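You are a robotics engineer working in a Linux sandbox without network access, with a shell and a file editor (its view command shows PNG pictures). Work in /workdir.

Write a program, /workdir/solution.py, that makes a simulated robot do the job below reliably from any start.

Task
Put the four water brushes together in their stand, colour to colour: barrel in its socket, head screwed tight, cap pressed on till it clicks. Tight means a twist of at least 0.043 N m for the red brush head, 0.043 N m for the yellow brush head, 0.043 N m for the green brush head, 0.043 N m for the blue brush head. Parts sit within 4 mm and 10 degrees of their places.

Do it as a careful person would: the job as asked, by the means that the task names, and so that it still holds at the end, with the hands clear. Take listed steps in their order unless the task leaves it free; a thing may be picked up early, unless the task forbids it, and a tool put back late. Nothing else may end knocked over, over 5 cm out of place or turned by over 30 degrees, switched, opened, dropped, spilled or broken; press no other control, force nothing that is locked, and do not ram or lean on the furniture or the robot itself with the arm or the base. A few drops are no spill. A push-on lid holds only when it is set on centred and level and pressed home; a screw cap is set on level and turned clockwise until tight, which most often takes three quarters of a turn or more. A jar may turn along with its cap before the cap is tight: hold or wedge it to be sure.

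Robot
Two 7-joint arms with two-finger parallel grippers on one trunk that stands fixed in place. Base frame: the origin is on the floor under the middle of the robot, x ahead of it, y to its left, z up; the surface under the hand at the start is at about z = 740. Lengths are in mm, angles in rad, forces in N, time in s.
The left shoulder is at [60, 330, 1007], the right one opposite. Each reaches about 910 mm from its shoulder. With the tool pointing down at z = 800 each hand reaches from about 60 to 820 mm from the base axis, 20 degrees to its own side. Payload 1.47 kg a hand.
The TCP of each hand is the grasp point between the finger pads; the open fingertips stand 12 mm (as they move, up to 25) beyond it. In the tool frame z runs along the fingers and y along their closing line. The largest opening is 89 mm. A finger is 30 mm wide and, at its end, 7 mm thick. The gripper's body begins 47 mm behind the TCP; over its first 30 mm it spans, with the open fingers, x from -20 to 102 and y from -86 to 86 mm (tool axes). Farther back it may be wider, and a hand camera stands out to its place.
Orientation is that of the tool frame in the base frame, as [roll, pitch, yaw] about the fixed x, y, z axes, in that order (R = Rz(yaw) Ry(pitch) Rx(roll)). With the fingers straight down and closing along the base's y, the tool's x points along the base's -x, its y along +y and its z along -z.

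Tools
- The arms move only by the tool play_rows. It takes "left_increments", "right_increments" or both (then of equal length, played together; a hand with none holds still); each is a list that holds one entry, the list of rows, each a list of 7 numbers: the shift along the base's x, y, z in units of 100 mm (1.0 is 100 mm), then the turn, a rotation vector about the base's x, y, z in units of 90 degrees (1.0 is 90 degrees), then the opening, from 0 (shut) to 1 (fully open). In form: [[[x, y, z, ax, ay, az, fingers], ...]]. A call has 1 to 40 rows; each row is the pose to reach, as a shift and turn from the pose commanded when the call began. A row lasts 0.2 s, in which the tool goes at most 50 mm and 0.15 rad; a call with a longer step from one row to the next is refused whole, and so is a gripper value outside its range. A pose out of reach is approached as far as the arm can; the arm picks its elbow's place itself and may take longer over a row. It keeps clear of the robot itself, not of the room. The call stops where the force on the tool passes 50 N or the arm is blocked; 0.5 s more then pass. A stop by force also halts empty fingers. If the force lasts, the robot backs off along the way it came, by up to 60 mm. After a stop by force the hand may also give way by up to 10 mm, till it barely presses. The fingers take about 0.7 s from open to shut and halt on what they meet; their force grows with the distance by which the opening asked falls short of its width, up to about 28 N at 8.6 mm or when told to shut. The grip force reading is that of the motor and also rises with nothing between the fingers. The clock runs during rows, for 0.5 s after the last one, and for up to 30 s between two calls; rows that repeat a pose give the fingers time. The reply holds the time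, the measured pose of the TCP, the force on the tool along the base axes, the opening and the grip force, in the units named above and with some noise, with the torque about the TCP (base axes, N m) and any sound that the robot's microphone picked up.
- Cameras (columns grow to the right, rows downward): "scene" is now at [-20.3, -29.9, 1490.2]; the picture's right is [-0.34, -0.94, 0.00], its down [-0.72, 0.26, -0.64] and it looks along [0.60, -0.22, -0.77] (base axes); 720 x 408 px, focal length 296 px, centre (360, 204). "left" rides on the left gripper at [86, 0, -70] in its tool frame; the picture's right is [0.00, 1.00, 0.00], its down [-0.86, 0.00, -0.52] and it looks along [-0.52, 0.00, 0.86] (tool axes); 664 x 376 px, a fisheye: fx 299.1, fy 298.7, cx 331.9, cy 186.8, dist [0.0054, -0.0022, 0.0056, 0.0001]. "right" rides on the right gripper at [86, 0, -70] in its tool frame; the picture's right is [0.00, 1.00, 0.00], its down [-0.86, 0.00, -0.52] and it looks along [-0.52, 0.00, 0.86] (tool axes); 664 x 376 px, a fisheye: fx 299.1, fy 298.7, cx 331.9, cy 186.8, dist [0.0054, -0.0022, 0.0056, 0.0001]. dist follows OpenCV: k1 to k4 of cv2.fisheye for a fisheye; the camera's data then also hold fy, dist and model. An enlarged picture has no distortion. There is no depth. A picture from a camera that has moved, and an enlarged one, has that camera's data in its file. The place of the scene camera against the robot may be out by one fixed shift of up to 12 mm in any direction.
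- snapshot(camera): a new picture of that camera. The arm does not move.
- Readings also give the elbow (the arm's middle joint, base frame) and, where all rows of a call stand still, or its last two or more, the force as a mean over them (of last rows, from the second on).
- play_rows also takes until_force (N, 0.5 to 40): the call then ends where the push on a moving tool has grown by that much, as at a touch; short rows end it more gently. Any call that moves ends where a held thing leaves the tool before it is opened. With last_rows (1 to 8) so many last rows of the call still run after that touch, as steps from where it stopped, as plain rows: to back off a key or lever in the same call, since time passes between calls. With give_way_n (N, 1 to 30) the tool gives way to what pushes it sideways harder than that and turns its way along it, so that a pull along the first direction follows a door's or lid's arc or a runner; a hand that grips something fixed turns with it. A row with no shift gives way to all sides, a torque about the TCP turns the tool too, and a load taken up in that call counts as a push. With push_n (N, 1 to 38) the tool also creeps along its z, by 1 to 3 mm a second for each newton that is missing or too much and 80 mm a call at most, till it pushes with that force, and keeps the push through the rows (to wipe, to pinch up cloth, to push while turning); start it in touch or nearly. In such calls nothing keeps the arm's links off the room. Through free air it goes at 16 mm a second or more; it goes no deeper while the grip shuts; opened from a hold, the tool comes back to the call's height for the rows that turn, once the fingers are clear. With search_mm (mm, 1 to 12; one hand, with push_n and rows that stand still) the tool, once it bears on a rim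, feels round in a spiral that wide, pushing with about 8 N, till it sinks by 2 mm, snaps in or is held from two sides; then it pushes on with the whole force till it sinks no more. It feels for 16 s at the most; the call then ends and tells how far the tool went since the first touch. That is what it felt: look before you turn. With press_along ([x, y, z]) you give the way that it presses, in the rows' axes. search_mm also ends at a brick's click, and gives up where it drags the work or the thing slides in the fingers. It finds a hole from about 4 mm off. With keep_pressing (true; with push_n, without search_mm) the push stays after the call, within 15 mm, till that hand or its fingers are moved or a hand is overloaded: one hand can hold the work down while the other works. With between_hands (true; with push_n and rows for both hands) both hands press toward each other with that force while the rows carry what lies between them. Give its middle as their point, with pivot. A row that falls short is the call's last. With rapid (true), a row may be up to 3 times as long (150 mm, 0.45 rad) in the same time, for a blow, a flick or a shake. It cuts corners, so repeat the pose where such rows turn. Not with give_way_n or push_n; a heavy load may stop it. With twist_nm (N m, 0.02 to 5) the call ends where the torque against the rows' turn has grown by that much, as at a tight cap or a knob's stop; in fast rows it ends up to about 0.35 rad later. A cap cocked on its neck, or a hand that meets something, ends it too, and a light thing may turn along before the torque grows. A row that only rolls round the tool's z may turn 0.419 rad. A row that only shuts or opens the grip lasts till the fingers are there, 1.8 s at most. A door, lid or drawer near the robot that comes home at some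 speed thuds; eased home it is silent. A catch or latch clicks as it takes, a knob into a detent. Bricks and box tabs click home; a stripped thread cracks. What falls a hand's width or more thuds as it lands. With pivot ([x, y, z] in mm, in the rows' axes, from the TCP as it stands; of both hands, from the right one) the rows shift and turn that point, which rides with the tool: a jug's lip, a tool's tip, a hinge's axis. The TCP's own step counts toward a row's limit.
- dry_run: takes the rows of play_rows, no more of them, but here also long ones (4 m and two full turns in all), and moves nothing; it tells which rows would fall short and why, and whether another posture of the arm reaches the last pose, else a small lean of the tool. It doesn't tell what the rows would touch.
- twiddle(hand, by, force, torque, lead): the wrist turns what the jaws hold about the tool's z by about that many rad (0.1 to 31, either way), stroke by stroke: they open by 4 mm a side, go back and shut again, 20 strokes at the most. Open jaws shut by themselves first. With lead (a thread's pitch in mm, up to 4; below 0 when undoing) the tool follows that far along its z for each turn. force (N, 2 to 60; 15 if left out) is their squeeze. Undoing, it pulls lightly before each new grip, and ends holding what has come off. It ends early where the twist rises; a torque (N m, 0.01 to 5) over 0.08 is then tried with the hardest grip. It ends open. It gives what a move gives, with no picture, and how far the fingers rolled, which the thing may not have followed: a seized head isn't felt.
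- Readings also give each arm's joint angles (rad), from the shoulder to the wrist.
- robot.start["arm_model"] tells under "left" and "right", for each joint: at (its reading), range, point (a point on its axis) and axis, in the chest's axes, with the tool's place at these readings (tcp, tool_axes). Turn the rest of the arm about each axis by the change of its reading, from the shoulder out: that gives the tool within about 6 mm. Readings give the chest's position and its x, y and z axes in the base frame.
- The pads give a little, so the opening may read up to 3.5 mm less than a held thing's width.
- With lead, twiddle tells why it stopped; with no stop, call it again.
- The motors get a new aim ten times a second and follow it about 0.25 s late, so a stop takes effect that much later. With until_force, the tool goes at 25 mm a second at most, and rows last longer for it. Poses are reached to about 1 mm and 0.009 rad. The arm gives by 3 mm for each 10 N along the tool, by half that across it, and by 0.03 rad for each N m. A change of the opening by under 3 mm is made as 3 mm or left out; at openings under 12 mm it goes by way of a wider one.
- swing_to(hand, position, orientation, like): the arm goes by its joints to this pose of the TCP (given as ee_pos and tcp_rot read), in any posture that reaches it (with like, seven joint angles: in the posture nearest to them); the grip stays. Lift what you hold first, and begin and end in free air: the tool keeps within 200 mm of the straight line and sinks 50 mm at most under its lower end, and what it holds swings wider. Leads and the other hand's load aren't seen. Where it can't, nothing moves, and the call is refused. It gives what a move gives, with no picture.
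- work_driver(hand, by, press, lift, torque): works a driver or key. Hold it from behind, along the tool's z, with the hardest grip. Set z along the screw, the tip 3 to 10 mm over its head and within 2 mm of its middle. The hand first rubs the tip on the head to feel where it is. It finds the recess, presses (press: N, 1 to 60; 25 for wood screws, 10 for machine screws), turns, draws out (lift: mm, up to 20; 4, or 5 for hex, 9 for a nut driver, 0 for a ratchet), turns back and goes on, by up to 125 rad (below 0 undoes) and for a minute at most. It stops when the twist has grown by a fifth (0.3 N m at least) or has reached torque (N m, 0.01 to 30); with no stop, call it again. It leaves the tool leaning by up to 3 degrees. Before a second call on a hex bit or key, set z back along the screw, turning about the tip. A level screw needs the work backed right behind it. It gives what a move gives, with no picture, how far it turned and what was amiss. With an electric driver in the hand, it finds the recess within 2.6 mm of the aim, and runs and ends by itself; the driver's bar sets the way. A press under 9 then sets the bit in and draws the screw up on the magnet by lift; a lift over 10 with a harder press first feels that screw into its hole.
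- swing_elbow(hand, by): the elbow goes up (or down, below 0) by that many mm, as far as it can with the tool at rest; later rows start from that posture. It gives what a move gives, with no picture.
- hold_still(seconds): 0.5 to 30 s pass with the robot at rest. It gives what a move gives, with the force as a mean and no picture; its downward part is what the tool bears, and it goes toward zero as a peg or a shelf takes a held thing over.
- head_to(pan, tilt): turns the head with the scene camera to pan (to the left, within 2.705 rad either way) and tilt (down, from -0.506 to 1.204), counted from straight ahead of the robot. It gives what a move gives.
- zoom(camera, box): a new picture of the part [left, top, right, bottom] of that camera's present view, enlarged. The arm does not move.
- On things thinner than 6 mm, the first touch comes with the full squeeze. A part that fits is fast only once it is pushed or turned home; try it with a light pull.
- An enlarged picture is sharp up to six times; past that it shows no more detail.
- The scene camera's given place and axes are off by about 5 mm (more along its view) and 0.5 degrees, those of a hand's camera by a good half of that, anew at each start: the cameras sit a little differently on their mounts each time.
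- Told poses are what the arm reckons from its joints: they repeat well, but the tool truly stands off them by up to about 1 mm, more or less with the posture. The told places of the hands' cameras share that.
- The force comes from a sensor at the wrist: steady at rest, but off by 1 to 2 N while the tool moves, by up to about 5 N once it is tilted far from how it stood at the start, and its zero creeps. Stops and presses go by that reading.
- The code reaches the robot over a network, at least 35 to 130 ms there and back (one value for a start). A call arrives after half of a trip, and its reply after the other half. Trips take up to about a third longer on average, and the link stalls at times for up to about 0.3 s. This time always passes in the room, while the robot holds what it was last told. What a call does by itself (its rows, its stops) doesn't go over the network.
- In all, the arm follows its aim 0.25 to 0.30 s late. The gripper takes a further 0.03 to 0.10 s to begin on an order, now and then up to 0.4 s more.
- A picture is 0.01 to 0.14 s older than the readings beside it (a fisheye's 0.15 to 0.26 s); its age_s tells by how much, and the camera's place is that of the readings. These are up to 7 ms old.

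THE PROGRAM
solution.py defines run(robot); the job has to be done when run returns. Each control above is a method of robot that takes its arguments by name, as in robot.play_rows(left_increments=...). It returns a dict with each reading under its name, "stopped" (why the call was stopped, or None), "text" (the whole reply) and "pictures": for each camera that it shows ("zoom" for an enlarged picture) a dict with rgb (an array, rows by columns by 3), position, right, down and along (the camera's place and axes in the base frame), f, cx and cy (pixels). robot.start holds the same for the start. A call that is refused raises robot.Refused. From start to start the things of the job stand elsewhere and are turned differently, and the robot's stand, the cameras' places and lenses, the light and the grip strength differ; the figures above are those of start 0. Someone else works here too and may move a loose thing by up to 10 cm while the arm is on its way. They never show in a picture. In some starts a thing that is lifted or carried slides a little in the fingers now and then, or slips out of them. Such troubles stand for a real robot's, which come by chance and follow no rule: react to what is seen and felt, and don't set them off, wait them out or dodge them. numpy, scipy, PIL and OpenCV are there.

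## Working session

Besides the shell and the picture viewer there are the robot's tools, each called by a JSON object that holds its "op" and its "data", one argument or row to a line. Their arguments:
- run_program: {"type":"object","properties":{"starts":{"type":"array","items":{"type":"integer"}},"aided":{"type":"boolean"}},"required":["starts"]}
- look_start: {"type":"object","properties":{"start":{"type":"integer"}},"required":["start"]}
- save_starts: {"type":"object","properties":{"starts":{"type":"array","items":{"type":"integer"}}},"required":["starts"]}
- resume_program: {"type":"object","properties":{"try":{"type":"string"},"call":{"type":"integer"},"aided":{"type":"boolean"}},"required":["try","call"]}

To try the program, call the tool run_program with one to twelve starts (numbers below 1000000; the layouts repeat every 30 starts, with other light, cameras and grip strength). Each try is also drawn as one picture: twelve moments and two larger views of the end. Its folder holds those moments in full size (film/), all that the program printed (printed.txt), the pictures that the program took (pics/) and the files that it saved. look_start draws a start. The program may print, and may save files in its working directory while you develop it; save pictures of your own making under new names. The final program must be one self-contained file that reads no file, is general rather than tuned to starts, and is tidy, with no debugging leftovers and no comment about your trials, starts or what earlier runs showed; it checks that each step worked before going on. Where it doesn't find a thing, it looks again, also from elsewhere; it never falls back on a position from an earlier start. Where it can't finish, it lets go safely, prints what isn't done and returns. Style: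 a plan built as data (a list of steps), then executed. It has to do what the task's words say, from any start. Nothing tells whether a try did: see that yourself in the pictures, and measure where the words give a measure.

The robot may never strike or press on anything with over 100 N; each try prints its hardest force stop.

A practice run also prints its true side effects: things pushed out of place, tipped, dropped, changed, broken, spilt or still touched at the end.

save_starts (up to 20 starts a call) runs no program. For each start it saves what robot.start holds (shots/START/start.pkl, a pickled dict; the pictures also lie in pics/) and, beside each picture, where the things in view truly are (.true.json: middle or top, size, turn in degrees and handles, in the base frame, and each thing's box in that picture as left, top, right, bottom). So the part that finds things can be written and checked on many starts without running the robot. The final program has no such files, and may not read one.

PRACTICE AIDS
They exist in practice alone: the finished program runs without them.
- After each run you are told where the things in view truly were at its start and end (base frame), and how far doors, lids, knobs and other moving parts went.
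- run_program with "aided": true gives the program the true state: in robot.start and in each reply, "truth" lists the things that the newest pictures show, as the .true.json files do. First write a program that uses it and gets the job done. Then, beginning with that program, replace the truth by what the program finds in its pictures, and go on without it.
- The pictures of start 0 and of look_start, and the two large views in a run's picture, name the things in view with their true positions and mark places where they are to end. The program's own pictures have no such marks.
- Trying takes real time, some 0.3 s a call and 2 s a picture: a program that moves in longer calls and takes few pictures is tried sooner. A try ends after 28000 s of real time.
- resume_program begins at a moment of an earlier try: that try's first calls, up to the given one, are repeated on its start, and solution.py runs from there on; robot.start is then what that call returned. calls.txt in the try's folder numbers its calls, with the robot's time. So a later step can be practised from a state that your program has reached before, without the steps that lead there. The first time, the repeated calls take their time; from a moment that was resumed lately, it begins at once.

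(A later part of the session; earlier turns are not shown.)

```bash
cd /workdir && cat src/f_plan.py src/g_job.py
```

```text
# ------------------------------------------------------------------ planning

Hold = namedtuple("Hold", "cost risk way tool grip across margin")  # holds with like tool axes have the same `way`
Pick = namedtuple("Pick", "cost arm hold looks above for_mounting")
Mounting = namedtuple("Mounting", "cost angle entry looks above tool away back side")
PAD_CORNER = 3.4  # radius
MARGINS = {4.5: 0, 2: 1.5, 0.7: 4}  # room on each side of a part in the open fingers, and its cost


def opening_for(hold):
    return hold.across + 3 + 2 * hold.margin


def pad_hold(width, lean, along, depth):
    """The tool's pose in a part's frame with a corner of the pads just past its axis; the stretch that they cover."""
    sine, cosine, past = np.sin(np.radians(lean)), np.cos(np.radians(lean)), depth - PAD_CORNER
    axes = frame(Y * cosine - UP * sine, -Y * sine - UP * cosine)
    tool = pose(along * UP + past * Y - axes @ [PAD_CORNER - 15, 0, fingertip(width) - PAD_CORNER], axes)
    low = along - min((PAD_CORNER + past * cosine) / (sine + 1e-6), PAD_CORNER + (30 - 2 * PAD_CORNER) * cosine)
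    return tool, low, along + (PAD_CORNER + past * sine) / cosine


def side_holds(part, place, for_mounting):
    """Ways to take a part by its sides.  Those for mounting leave its base free and in the camera's view."""
    round_part = part.kind != "barrel"
    rolls = range(-180, 180, 30) if abs(place[2, 2]) > 0.8 else [0, 14, -14] if round_part else [0]
    if for_mounting:
        ends, skews, leans, alongs, depths = [np.eye(4)], [0], part.leans, part.handle, (6, 4.5)
    else:
        ends, leans, depths = [np.eye(4), pose(UP * part.length, about(1, np.pi))], (25, 0, 45), (6, 4.5, 3)
        skews = [0, 25, -25, 45, -45] if round_part else [0, 12, -12]
        alongs = part.length * np.array([0.6, 0.8, 0.35, 1.0, 0.15]) + 2
    for (i, lean), (j, along), depth in itertools.product(enumerate(leans), enumerate(alongs), depths):
        hold, *stretch = pad_hold(part.width, lean, along, depth)
        low, high = np.clip(stretch, 2, part.length - 2)
        if high - low < 6:
            continue
        for (k, end), roll, skew in itertools.product(enumerate(ends), rolls, skews):
            slant, middle = np.radians(skew), UP * (low + high) / 2
            tool = spun(place, np.radians(roll)) @ end @ pose(middle, about(1, slant)) @ pose(-middle) @ hold
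            across = part.width / np.cos(slant) + 26 * abs(np.tan(slant))
            cost, way = 0.3 * (i + j + k) + 4 * abs(tool[2, 1]), (lean, k, roll, skew, j * for_mounting)
            for margin, risk in MARGINS.items():
                risk += 0.3 * (6 - depth) ** 2 + abs(skew) / 9
                yield Hold(cost + risk, risk, way, tool, inv(end @ hold), across, margin)


def end_holds(part, place):
    """Ways to take a short part end to end, for when something stands along its side."""
    across = part.length + part.width / 2
    for lean, skew, along, depth in itertools.product((25, 45, 12), (90, -90), (1, -1.5, 4), (6, 4.5)):
        hold = pose(UP * part.length / 2, about(1, np.radians(skew))) @ pad_hold(part.length, lean, along, depth)[0]
        tool = place @ hold
        cost = 2.5 + 0.4 * (6 - depth) + 0.2 * abs(along - 1) + 4 * abs(tool[2, 1])
        for margin, risk in MARGINS.items():
            yield Hold(cost + risk, risk, (lean, skew), tool, inv(hold), across, margin)


def holds(part, place, for_mounting):
    found = list(side_holds(part, lying(place), for_mounting))
    if part.kind == "cap" and not for_mounting:
        found += end_holds(part, lying(place))
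    return [hold for hold in found if hold.tool[2, 2] < -0.4]


def aimed(tool, point):
    """The tool pitched about its TCP so that the camera looks at a point."""
    for _ in range(3):
        way = apply(inv(tool), point) - CAMERA[:3, 3]
        tool = tool @ pose(axes=about(1, np.arctan2(way[0], way[2]) - np.arctan2(*CAMERA[[0, 2], 2])))
    return tool


class Planner:
    """Chooses arms, holds and approaches that fit the bench."""

    def __init__(self, bench, arms):
        self.bench, self.arms = bench, arms
        self.random = np.random.default_rng(1)
        self.whim = 0.0  # spread of the chance costs that make a later attempt differ from a failed one

    def reach_cost(self, arm, poses, blocks):
        return arm.reach(poses, blocks + arm.other.as_blocks(REST))[1].min(initial=np.inf)

    def pick(self, part, for_mounting, place=None, extra=(), earlier=None):
        """The best way to take a part, or None; rather one like the `earlier` choice."""
        place = part.pose if place is None else place
        around = [*self.bench.blocks(part), *extra]
        middle = apply(place, UP * part.length / 2)
        near = [one for one in around if distance(middle, [one], 260) < 260]

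        def prior(hold):
            turning = 3 * norm(turn_between(earlier.hold.tool, hold.tool)) if earlier else 0
            return hold._replace(cost=hold.cost + turning + self.whim * self.random.random())

        best, tried = None, set()
        for hold in sorted(map(prior, holds(part, place, for_mounting)), key=lambda hold: hold.cost):
            if len(tried) > 40 or best and best.cost < hold.cost + 0.1 * len(tried):
                break
            if hold.way in tried or not self.hand_fits(hold, near + part.blocks(place), near):
                continue
            tried.add(hold.way)
            above = shifted(hold.tool, 70 * UP)
            views = list(self.looks(hold, middle, part.height, above, near + part.blocks(place)))
            for arm, (cost, looks) in itertools.product(self.arms, views):
                cost += hold.cost + self.reach_cost(arm, [*looks, above, hold.tool], around)
                cost += 2 * bool(earlier and earlier.arm is not arm)
                if for_mounting and cost < (best.cost if best else np.inf):
                    mounting = self.mounting(arm, part, hold.grip, enough=0.5)
                    cost += mounting.cost if mounting else np.inf
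                if cost < (best.cost if best else np.inf):
                    best = Pick(cost, arm, hold, looks, above, for_mounting)
        return best

    @staticmethod
    def hand_fits(hold, with_part, without_part):
        """Whether the open hand can come down to a hold and shut there, also if things are a little off."""
        hand = hand_balls(opening_for(hold))
        if room_along([hold.tool], hand, with_part) < 0.2:
            return False
        ring = [shifted(hold.tool, hold.margin * heading(angle)) for angle in np.arange(6) * np.pi / 3]
        shut = hand_balls(hold.across)
        return (room_along([*ring, hold.tool, shifted(hold.tool, 70 * UP)], hand, with_part) > 0.2
                and room_along([hold.tool], shut, without_part) > 0.2)

    @staticmethod
    def looks(hold, middle, size, above, blocks):
        """Pairs of poses from which to see a part, with their costs: best with the hand turned as it is to take it."""
        lean, hand = np.arctan2(hold.tool[2, 0], -hold.tool[2, 2]), hand_balls(opening_for(hold))
        for pitch in (0, 0.25 - lean) if lean > 0.35 else (0,):
            over = pose(middle, hold.tool[:3, :3] @ about(1, pitch))
            slant = np.clip(lean + pitch, 0.25, 0.6 - size / 400)  # any more, and the fingers hide its near end
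            for away, sides in itertools.product((200, 255), ((40, -40), (70, 5), (-70, -5))):
                eye = away * np.array([np.sin(slant), 0, -np.cos(slant)])
                pair = [over @ pose(eye + side * Y - CAMERA[:3, 3]) for side in sides]
                if room_along(pair, hand, blocks) > 10 and room_along([pair[1], above], hand, blocks) > 1:
                    yield abs(pitch), pair
                    break

    def way_to_seat(self, part, grip, angle, spare):
        """The poses that bring a held part onto its seat, turned by an angle; None if the hand has no room to spare."""
        bench, under = self.bench, self.bench.under(part)
        seat, blocks = spun(bench.seat(part), angle), bench.blocks(part)
        back, side, mouth = -seat[:3, 1], seat[:3, 0], apply(seat, UP * (part.mouth - part.seat))
        tool = shifted(seat, UP * (part.rest - part.seat)) @ inv(grip)
        above, away = shifted(tool, UP * (part.mouth - part.rest + 8)), shifted(tool, 38 * back + 8 * UP)
        sighting = shifted(above, 30 * back + 4 * UP if under else 60 * back + 35 * UP)
        looks = [shifted(sighting, 26 * side), shifted(sighting, -26 * side)]
        entry = aimed(shifted(above, 60 * back + 85 * UP), mouth - 25 * UP * bool(under))
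        shut, opened = hand_balls(part.width), hand_balls(part.width + 9)
        if (room_along([above, tool], shut, blocks) < spare - 2
                or room_along([tool, away, entry], opened, blocks) < spare - 2
                or room_along([entry, *looks, above], np.concatenate([shut, part.balls(grip)]), blocks) < spare):
            return None
        cost = max(0, 1 - room_along([entry, *looks, above, tool], opened[opened[:, 3] > 10], blocks) / 20) * 3
        if under:
            mate = mouth + np.array([across * side - down * UP for across in (-12, 0, 12) for down in (5, 20, 40)])
            screens = bench.part_blocks(*bench.brush(part))
            cost += 4 * sum(hidden(mate, (view @ CAMERA)[:3, 3], screens).mean() for view in (*looks, above))
        return Mounting(cost, angle, entry, looks, above, tool, away, back, side)

    def mounting(self, arm, part, grip, enough=0.0):
        """The best way for an arm to bring a held part onto its seat, or None."""
        seat, blocks = self.bench.seat(part), self.bench.blocks(part)
        angles = np.radians(np.arange(0, 360, 15 if self.bench.under(part) else 180))
        outward, best = unit(seat[:3, 3] - SHOULDER[arm.side]), None
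        for angle in sorted(angles, key=lambda angle: -spun(seat, angle)[:3, 1] @ outward):
            way = self.way_to_seat(part, grip, angle, 2.5)
            if way:
                cost = way.cost + self.whim * self.random.random()
                cost += self.reach_cost(arm, [way.entry, *way.looks, way.above, way.tool, way.away], blocks)
                if cost < (best.cost if best else np.inf):
                    best = way._replace(cost=cost)
            if best and best.cost <= enough:
                break
        return best

    def resting_places(self, arm, part):
        """Poses on bare table at which the arm can lay its load down, near ones first, with their costs."""
        bench, hand = self.bench, hand_balls(arm.width + 12)
        blocks = bench.blocks(part)
        spots = bench.bare[distance(bench.bare + 8 * UP, [one for one in blocks if one is not bench.table], 99) > 55]
        costs = norm(spots - [430, -60, TABLE]) + self.random.uniform(0, 100 * self.whim + 1e-3, len(spots))
        costs += 4 * (130 - distance(spots, bench.stand_blocks(), 130)) + 2 * np.maximum(0, 420 - spots[:, 0])
        while np.any(np.isfinite(costs)):
            spot, options = spots[np.argmin(costs)], []
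            costs[norm(spots - spot) < 70] = np.inf
            for angle in np.radians(np.arange(0, 360, 45)):
                place = lying(pose(spot + UP * part.width / 2, frame(heading(angle), UP))) @ pose(-UP * part.length / 2)
                place = bench.settled(part, place)
                path = [shifted(place @ inv(arm.first_grip), UP * height) for height in (80, 3)]
                if room_along(path, hand, blocks) > 0:
                    options.append((self.reach_cost(arm, path, blocks), place))
            options.sort(key=lambda option: option[0] + option[1][0, 2])  # best with its top toward the robot
            yield from (option for option in options[:2] if option[0] < 4)

    def resting_place(self, arm, part):
        """A place to lay the load down, if possible one from which it is easy to mount; at worst where it came from."""
        options = []
        for cost, place in itertools.islice(self.resting_places(arm, part), 8):
            pick = self.pick(part, True, place)
            options.append((cost + (pick.cost if pick else 20), place))
            if min(cost for cost, _ in options) < 2 + len(options) / 2:
                break
        return min(options, key=lambda option: option[0], default=(0, arm.source))[1]

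    def easiest(self, options, opening, without):
        """Of some paths of the tool with their costs, the one that an arm does best, and that arm; or None."""
        blocks, hand = self.bench.blocks(*without), hand_balls(opening)
        choice = [(cost + self.reach_cost(arm, path, blocks) + (norm((arm.tool - path[0])[:2, 3]) > 200)
                   + 0.2 * norm(turn_between(arm.tool, path[0])) + self.whim * self.random.random(), arm, path)
                  for cost, path in options if room_along(path, hand, blocks) > 1 for arm in self.arms]
        cost, arm, path = min(choice, key=lambda option: option[0], default=(np.inf, None, None))
        return (arm, path) if np.isfinite(cost) else None

    def nudge(self, part, berth):
        """An arm and its poses to roll a part away from what it lies against, under the shut fingertips; or None.

        Tall things count as nearer by `berth`, since the hand needs room beside them.
        """
        if part.kind == "barrel":  # too flat to roll
            return None
        middle, balls = part.middle(), part.balls(part.pose)
        beside = [one for one in self.bench.blocks(part) if summit(one) > middle[2] - 3]
        grown = [one._replace(radius=one.radius + berth * (summit(one) > TABLE + 200)) for one in beside]

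        def room(shift, blocks=grown):
            return clearance(balls[:, :3] + shift, balls[:, 3], blocks).min()

        rise = apply(part.pose, part.pieces[0].corners)[:, 2].max() - middle[2] + fingertip(0)
        lengthwise, options = np.arctan2(part.pose[1, 2], part.pose[0, 2]), []
        for angle in np.radians(np.arange(0, 360, 45)):
            way = heading(lengthwise + angle)
            gain = min(room(10 * way), room(20 * way)) - room(0)
            if room(0) > 14 or gain < 4 or room(20 * way, beside) < min(room(0, beside), 0):
                continue
            for ahead, facing, lean in itertools.product((0, 4, 8), (1, -1), (0, 0.25, 0.45, 0.6)):
                tilt = turn(np.cross(UP, way) * lean)
                low = pose(middle + tilt @ (rise * UP + ahead * way), tilt @ frame(-UP, facing * way))
                end = shifted(low, (26 - 2 * ahead) * unit(way + tilt @ way))
                cost = abs(np.cos(angle)) - gain / 3 + ahead / 5 + 3 * lean
                options.append((cost, [shifted(low, 90 * UP), low, end]))
        return self.easiest(options, 0, [part])

    def overhead(self, point, opening, rolls, without):
        """An arm and its poses, high and low, to work straight down on a point and roll there; or None.

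        The first of the rolls is the best.
        """
        options = []
        for (rank, roll), angle in itertools.product(enumerate(rolls), np.radians(np.arange(0, 360, 20))):
< truncated lines 254-386 >
...       """A pick for mounting, unless another one and the detour by the bare table cost less; or None."""
        direct = self.planner.pick(part, True, earlier=earlier) if detour else None
        if direct and direct.cost < detour:
            return direct
        plain = self.planner.pick(part, False, earlier=earlier)
        return direct if direct and not (plain and plain.cost + detour < direct.cost) else plain

    def nudge(self, part):
        """Roll a head or cap a little away from what it lies against; tells whether there was a way to do so."""
        for measured in False, True:
            found = self.planner.nudge(part, 0) or self.planner.nudge(part, 55)
            if not found:
                return False
            arm, (high, low, end) = found
            arm.other.park()
            arm.set_opening(0)
            arm.approach([high, low, end])
            if not measured:
                looks = [shifted(high, -25 * high[:3, 1]), shifted(high, 25 * high[:3, 1] + (end - low)[:3, 3])]
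                self.check_loose(part, arm.look(looks, part.middle(), part.length + 80))
        arm.move(shifted(low, 9 * UP), 0.6)
        if arm.feel_to(shifted(low, -6 * UP), 2.0, 1.0) or arm.tool[2, 3] > low[2, 3] + 4:
            raise Trouble(f"the fingertips did not come down on the {part}")
        way = (end - low)[:3, 3]
        arm.glide(shifted(arm.aim, way), 1.5, push_n=3)
        part.pose = self.bench.settled(part, shifted(part.pose, way * [0.5, 0.5, 0]))
        arm.aim = arm.tool
        arm.glide(shifted(arm.aim, 90 * UP), 6)
        return True

    def lay_aside(self, part):
        """Take away a loose part that lies close to this one; tells whether there was one that is easy to take."""
        balls = part.balls(part.pose)
        gaps = {other: clearance(balls[:, :3], balls[:, 3], other.blocks(other.pose)).min()
                for other in self.bench.loose() if other is not part}
        for other in sorted(gaps, key=gaps.get):
            pick = gaps[other] < 22 and self.planner.pick(other, False)
            if pick and not awkward(other, pick):
                self.lay_down(self.take(other, helps=0).arm)
                return True
        return False

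    def sight(self, part, detour, helps):
        """Choose a pick and measure the part from there, till the choice stays the same; free it first if need be."""
        earlier = None
        for turns_left in range(helps + 2, -1, -1):
            pick = self.choose_pick(part, detour, earlier)
            hemmed_in = not pick or awkward(part, pick)
            if hemmed_in and helps and turns_left > 1 and (self.lay_aside(part) or self.nudge(part)):
                earlier, helps, part.fumbles = None, helps - 1, 0
                continue
            arm = needed(pick, f"there is no room to take the {part}").arm
            if earlier and (not turns_left or alike(earlier, pick)):
                return pick
            arm.other.park()
            arm.set_opening(opening_for(pick.hold))
            arm.approach([*pick.looks, pick.above, pick.hold.tool])
            self.check_loose(part, arm.look(pick.looks, part.middle(), part.height + 75))
            earlier = pick

    def take(self, part, detour=0.0, helps=3):
        """Look closely at a loose part and pick it up."""
        needed(part.pose, f"the {part} was not found")
        pick = self.sight(part, detour, helps)
        arm, hold = pick.arm, pick.hold
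        arm.other.park()
        arm.set_opening(opening_for(hold))
        arm.approach([pick.above, hold.tool])
        arm.move(shifted(hold.tool, 28 * UP), 0.6)
        part.fumbles += 1
        if not arm.feel_to(hold.tool) and arm.tool[2, 3] > hold.tool[2, 3] + 1.5:
            raise Trouble(f"the fingers met something above the {part}")
        height = arm.tool[2, 3] - hold.tool[2, 3]
        arm.set_opening(0)
        if not part.width - 4.5 < arm.width < hold.across + 2.5:
            arm.set_opening(opening_for(hold))
            raise Trouble(f"the fingers missed the {part}")
        arm.grip = arm.first_grip = pose(-height * hold.tool[2, :3]) @ hold.grip
        arm.load, arm.source, part.pose, part.fumbles = part, part.pose, None, 0
        arm.glide(shifted(arm.aim, 70 * UP), 8)
        return pick

    def lay_down(self, arm):
        part = arm.load
        place = self.planner.resting_place(arm, part)
        tool = place @ inv(arm.first_grip)
        arm.other.park()
        arm.approach([shifted(tool, 80 * UP), tool])
        if arm.feel_to(shifted(tool, 6 * UP)):
            arm.feel_to(shifted(tool, -0.5 * UP), 2.5, 1.0)
        elif arm.tool[2, 3] > tool[2, 3] + 30:
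            raise Trouble("the table is not bare there")
        arm.load, part.pose = None, place
        arm.set_opening(arm.width + 12)
        arm.move(shifted(tool, 80 * UP))

    def empty_hands(self):
        if self.holder():
            self.lay_down(self.holder())

    def make_room(self):
        """Move the heads and caps that the brushes would shut in away from the stand."""
        bench = self.bench
        brushes = [one for part in bench.parts.values() for one in part.blocks(bench.seat(part))]
        self.empty_hands()
        for part in bench.loose():
            near = distance(part.middle(), bench.stand_blocks(), 150) < 150
            if near and not self.planner.pick(part, False, extra=brushes):
                self.lay_down(self.take(part).arm)

    def mount(self, part):
        """Bring a part onto its seat, by way of the bare table if it can't be held right where it lies."""
        self.empty_hands()
        for detour in 3.5, 8, 99:
            pick = self.take(part, detour)
            way = pick.for_mounting and self.planner.mounting(pick.arm, part, pick.arm.grip)
            if way:
                return self.set_on(pick.arm, part, way)
            self.lay_down(pick.arm)
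        raise Trouble(f"the {part} cannot be brought to the stand")

    def set_on(self, arm, part, way):
        """Sight the held part and its mate from both sides and from close by, join them, let go and look again."""
        bench, under = self.bench, self.bench.under(part)
        arm.other.park()
        arm.approach([way.entry, *way.looks, way.above, way.tool, way.away])
        self.check_stand([arm.snapshot()])
        mouth = apply(bench.seat(part), UP * (part.mouth - part.seat))
        size = part.length + 75
        views = arm.look(way.looks, mouth - 22 * UP * bool(under), size)
        self.check_grip(arm, arm.zoom(apply(arm.tool @ arm.grip, UP * part.length / 2), size, past_hand=False))
        for doubt in [0.25, 0.25], [0.3, 0.3, 0.03]:
            if len(doubt) > len(views):
                arm.move(way.above)
                views.append(arm.zoom(mouth, size, past_hand=False))
                self.check_grip(arm, views[-1])
                views[-1].screens += part.blocks(arm.tool @ arm.grip)
            if under:
                self.check_mounted(under, views, doubt=doubt)
            else:
                self.check_stand(views, doubt)
            way = self.planner.way_to_seat(part, arm.grip, way.angle, 0)
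            needed(way, f"the {part} sits badly in the fingers")
        clicks = arm.clicks
        self.insert(arm, part, way)
        inserted = arm.aim
        arm.load, part.pose, part.mounted = None, shifted(bench.seat(part), UP * (part.rest - part.seat)), True
        arm.set_opening(part.width + 9)
        arm.move(way.away)
        part.clicked = arm.clicks > clicks
        view = arm.zoom(apply(part.pose, UP * (part.height - 30)), 90)
        self.check_mounted(part, [view], (1.5, 1.5, 3, 0.03, 0.03, 0.02))
        if not under and part.pose[2, 3] > TABLE + part.rest + 3.5:  # stuck, or standing on its neck: take it again
            arm.move(inserted, 0.8)
            arm.set_opening(0)
            arm.load, part.pose, part.mounted = part, None, False
            raise Trouble(f"the {part} does not sit down in its socket")
        arm.move(way.entry)

    @staticmethod
    def insert(arm, part, way):
        """Lower a held part into or over its mate; where it meets the rim, lift it and try a little further on."""
        travel, base = part.mouth - part.rest, arm.grip[:3, 3]
        step, pace = (1.5, 0.7) if travel < 5 else (3.0, 2.0)
        brink = shifted(way.tool, travel * UP)
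        if travel < 5:  # too short a way in to be told from the pictures, so feel for the rim's height first
            beside = shifted(brink, 4.5 * way.side)
            arm.move(shifted(beside, 5 * UP), 0.8, base)
            if arm.feel_to(shifted(beside, -6 * UP), 3.0, pace):
                raise Trouble(f"there is nothing under the {part}")
            brink[2, 3] = arm.tool[2, 3]
            arm.move(shifted(beside, 5 * UP))
        for back, side in GROPING:
            high = shifted(brink, step * (back * way.back + side * way.side) + 2.2 * UP)
            low = shifted(high, -UP * (travel + (3.2 if travel < 5 else 1.8)))
            arm.move(high, 0.5, base)
            if not arm.feel_to(low, 3.0, pace) and 0.6 < brink[2, 3] - arm.tool[2, 3] < travel - 0.8:
                arm.feel_to(shifted(low, -4 * UP * (travel < 5)), 6.0, pace)
            if brink[2, 3] - arm.tool[2, 3] > part.mouth - part.caught:
                return
            arm.move(high)
        raise Trouble(f"the {part} would not go on")

    def hover(self, part, height, opening, rolls=(0,)):
        """Bring a hand over a mounted part and measure it; returns the arm, the pose to work at and the free roll."""
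        self.empty_hands()
        point = np.array([*part.middle()[:2], TABLE + height])
        found = self.planner.overhead(point, opening + 4, rolls, self.bench.brush(part))
        arm, path = needed(found, f"no hand reaches the {part} from above")
        arm.other.park()
        arm.set_opening(opening)
        arm.approach(path)
        self.check_stand([arm.snapshot()])
        self.check_mounted(part, [arm.zoom(part.middle(), 85)], (3, 3, 0.5, 0.02, 0.02, 0.01))
        tool = pose([*part.middle()[:2], TABLE + height], path[1][:3, :3])
        return arm, tool, float(norm(turn_between(tool, path[-1])))

    def screw(self, head):
        """Turn a head from above, stroke by stroke, until the twist shows that it is tight."""
        arm, tool, stroke = self.hover(head, head.seat + 30, 30, STROKES)
        arm.move(shifted(tool, 50 * UP), 0.6)
        if not arm.feel_to(tool):
            raise Trouble(f"the fingers met something above the {head}")
        turned = 0.0
        while turned < 36 and not head.fast:
            arm.move(tool, 0.7)
            reply = arm.call("twiddle", hand=arm.side, by=stroke, torque=TIGHT, lead=1.4)
            arm.aim, arm.opening = arm.tool, max(arm.width, head.width + 8)
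            turned += reply["fingers rolled"]
            head.fast = "twist" in (reply["stopped"] or "")
            if reply["stopped"] and not head.fast:
                break
        arm.move(shifted(arm.aim, 80 * UP))
        if not head.fast:
            raise Trouble(f"the {head} did not come tight")
        head.pose = shifted(head.pose, UP * (TABLE + head.seat - head.pose[2, 3]))

    def press(self, cap):
        """Push a cap home with the shut fingers until it clicks."""
        home = cap.seat + cap.height + fingertip(0)
        arm, tool, _ = self.hover(cap, home, 0)
        arm.move(shifted(tool, 14 * UP), 1.0)
        for force in 13, 19, 26:
            clicks = arm.clicks
            arm.feel_to(shifted(tool, -0.8 * force * UP), force, 1.5)
            arm.move(shifted(tool, 8 * UP))
            cap.fast = cap.clicked or arm.clicks > clicks
            if cap.fast:
                break
        arm.move(shifted(tool, 50 * UP))
        if not cap.fast:
            raise Trouble(f"the {cap} did not click")
        cap.pose = shifted(cap.pose, UP * (TABLE + cap.seat - cap.pose[2, 3]))

    def draw_back(self):
        self.empty_hands()
        for arm in self.arms:
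            arm.park()

    # Carrying on after trouble

    def back_off(self):
        """Lift any hand that is down among the things, and lay down what it holds if there is a place for it."""
        for arm in self.arms:
            if arm.tool[2, 3] < TABLE + 200:
                arm.glide(shifted(arm.aim, UP * min(90, TABLE + 220 - arm.tool[2, 3])), 10)
        try:
            self.empty_hands()
        except Trouble as trouble:
            print(f"while laying down: {trouble}")

    def attempt(self, step):
        """Do a step if it is due, with a fresh look at the table after each setback."""
        for _ in range(ATTEMPTS):
            if step.part and sum(self.setbacks.values()) > PATIENCE:
                return
            self.planner.whim = 0.7 * self.setbacks[step.name]
            try:
                if not self.mapped:
                    self.back_off()
                    self.survey()
                if not step.part:
                    step.action(self)
                elif reached(step.needs) and not reached(step.gives):
                    step.action(self, step.part)
                return
            except Exception as trouble:  # a refused call or a useless picture is a setback like any other
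                print(f"{step.name}: {trouble}")
                self.setbacks[step.name] += 1
                self.mapped = False


Step = namedtuple("Step", "name action part needs gives", defaults=[None] * 3)  # the last two are (part, state)


def reached(goal):
    return goal is None or getattr(*goal)


def make_plan(parts):
    """All barrels, then all heads, then all caps, since a taller brush is in the way of work on its neighbour.

    Each stage is listed twice, so that what failed in it is tried again before the next one begins.
    """
    barrels, heads, caps = [], [], []
    for colour in COLOURS:
        barrel, head, cap = (parts[colour, kind] for kind in KINDS)
        barrels += [Step(f"stand the {barrel}", Job.mount, barrel, None, (barrel, "mounted"))]
        heads += [Step(f"set on the {head}", Job.mount, head, (barrel, "mounted"), (head, "mounted")),
                  Step(f"screw the {head} tight", Job.screw, head, (head, "mounted"), (head, "fast"))]
        caps += [Step(f"set on the {cap}", Job.mount, cap, (head, "fast"), (cap, "mounted")),
                 Step(f"press the {cap} home", Job.press, cap, (cap, "mounted"), (cap, "fast"))]
    return [Step("make room round the stand", Job.make_room), *barrels * 2, *heads * 2, *caps * 2,
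            Step("draw the hands back", Job.draw_back)]


def run(robot):
    job = Job(robot)
    plan = make_plan(job.bench.parts)
    for _ in range(ROUNDS):
        for step in plan:
            job.attempt(step)
        left = dict.fromkeys(step.name for step in plan if not reached(step.gives))
        if not left:
            break
    print("Not done: " + "; ".join(left) if left else "All four brushes are assembled.")
```

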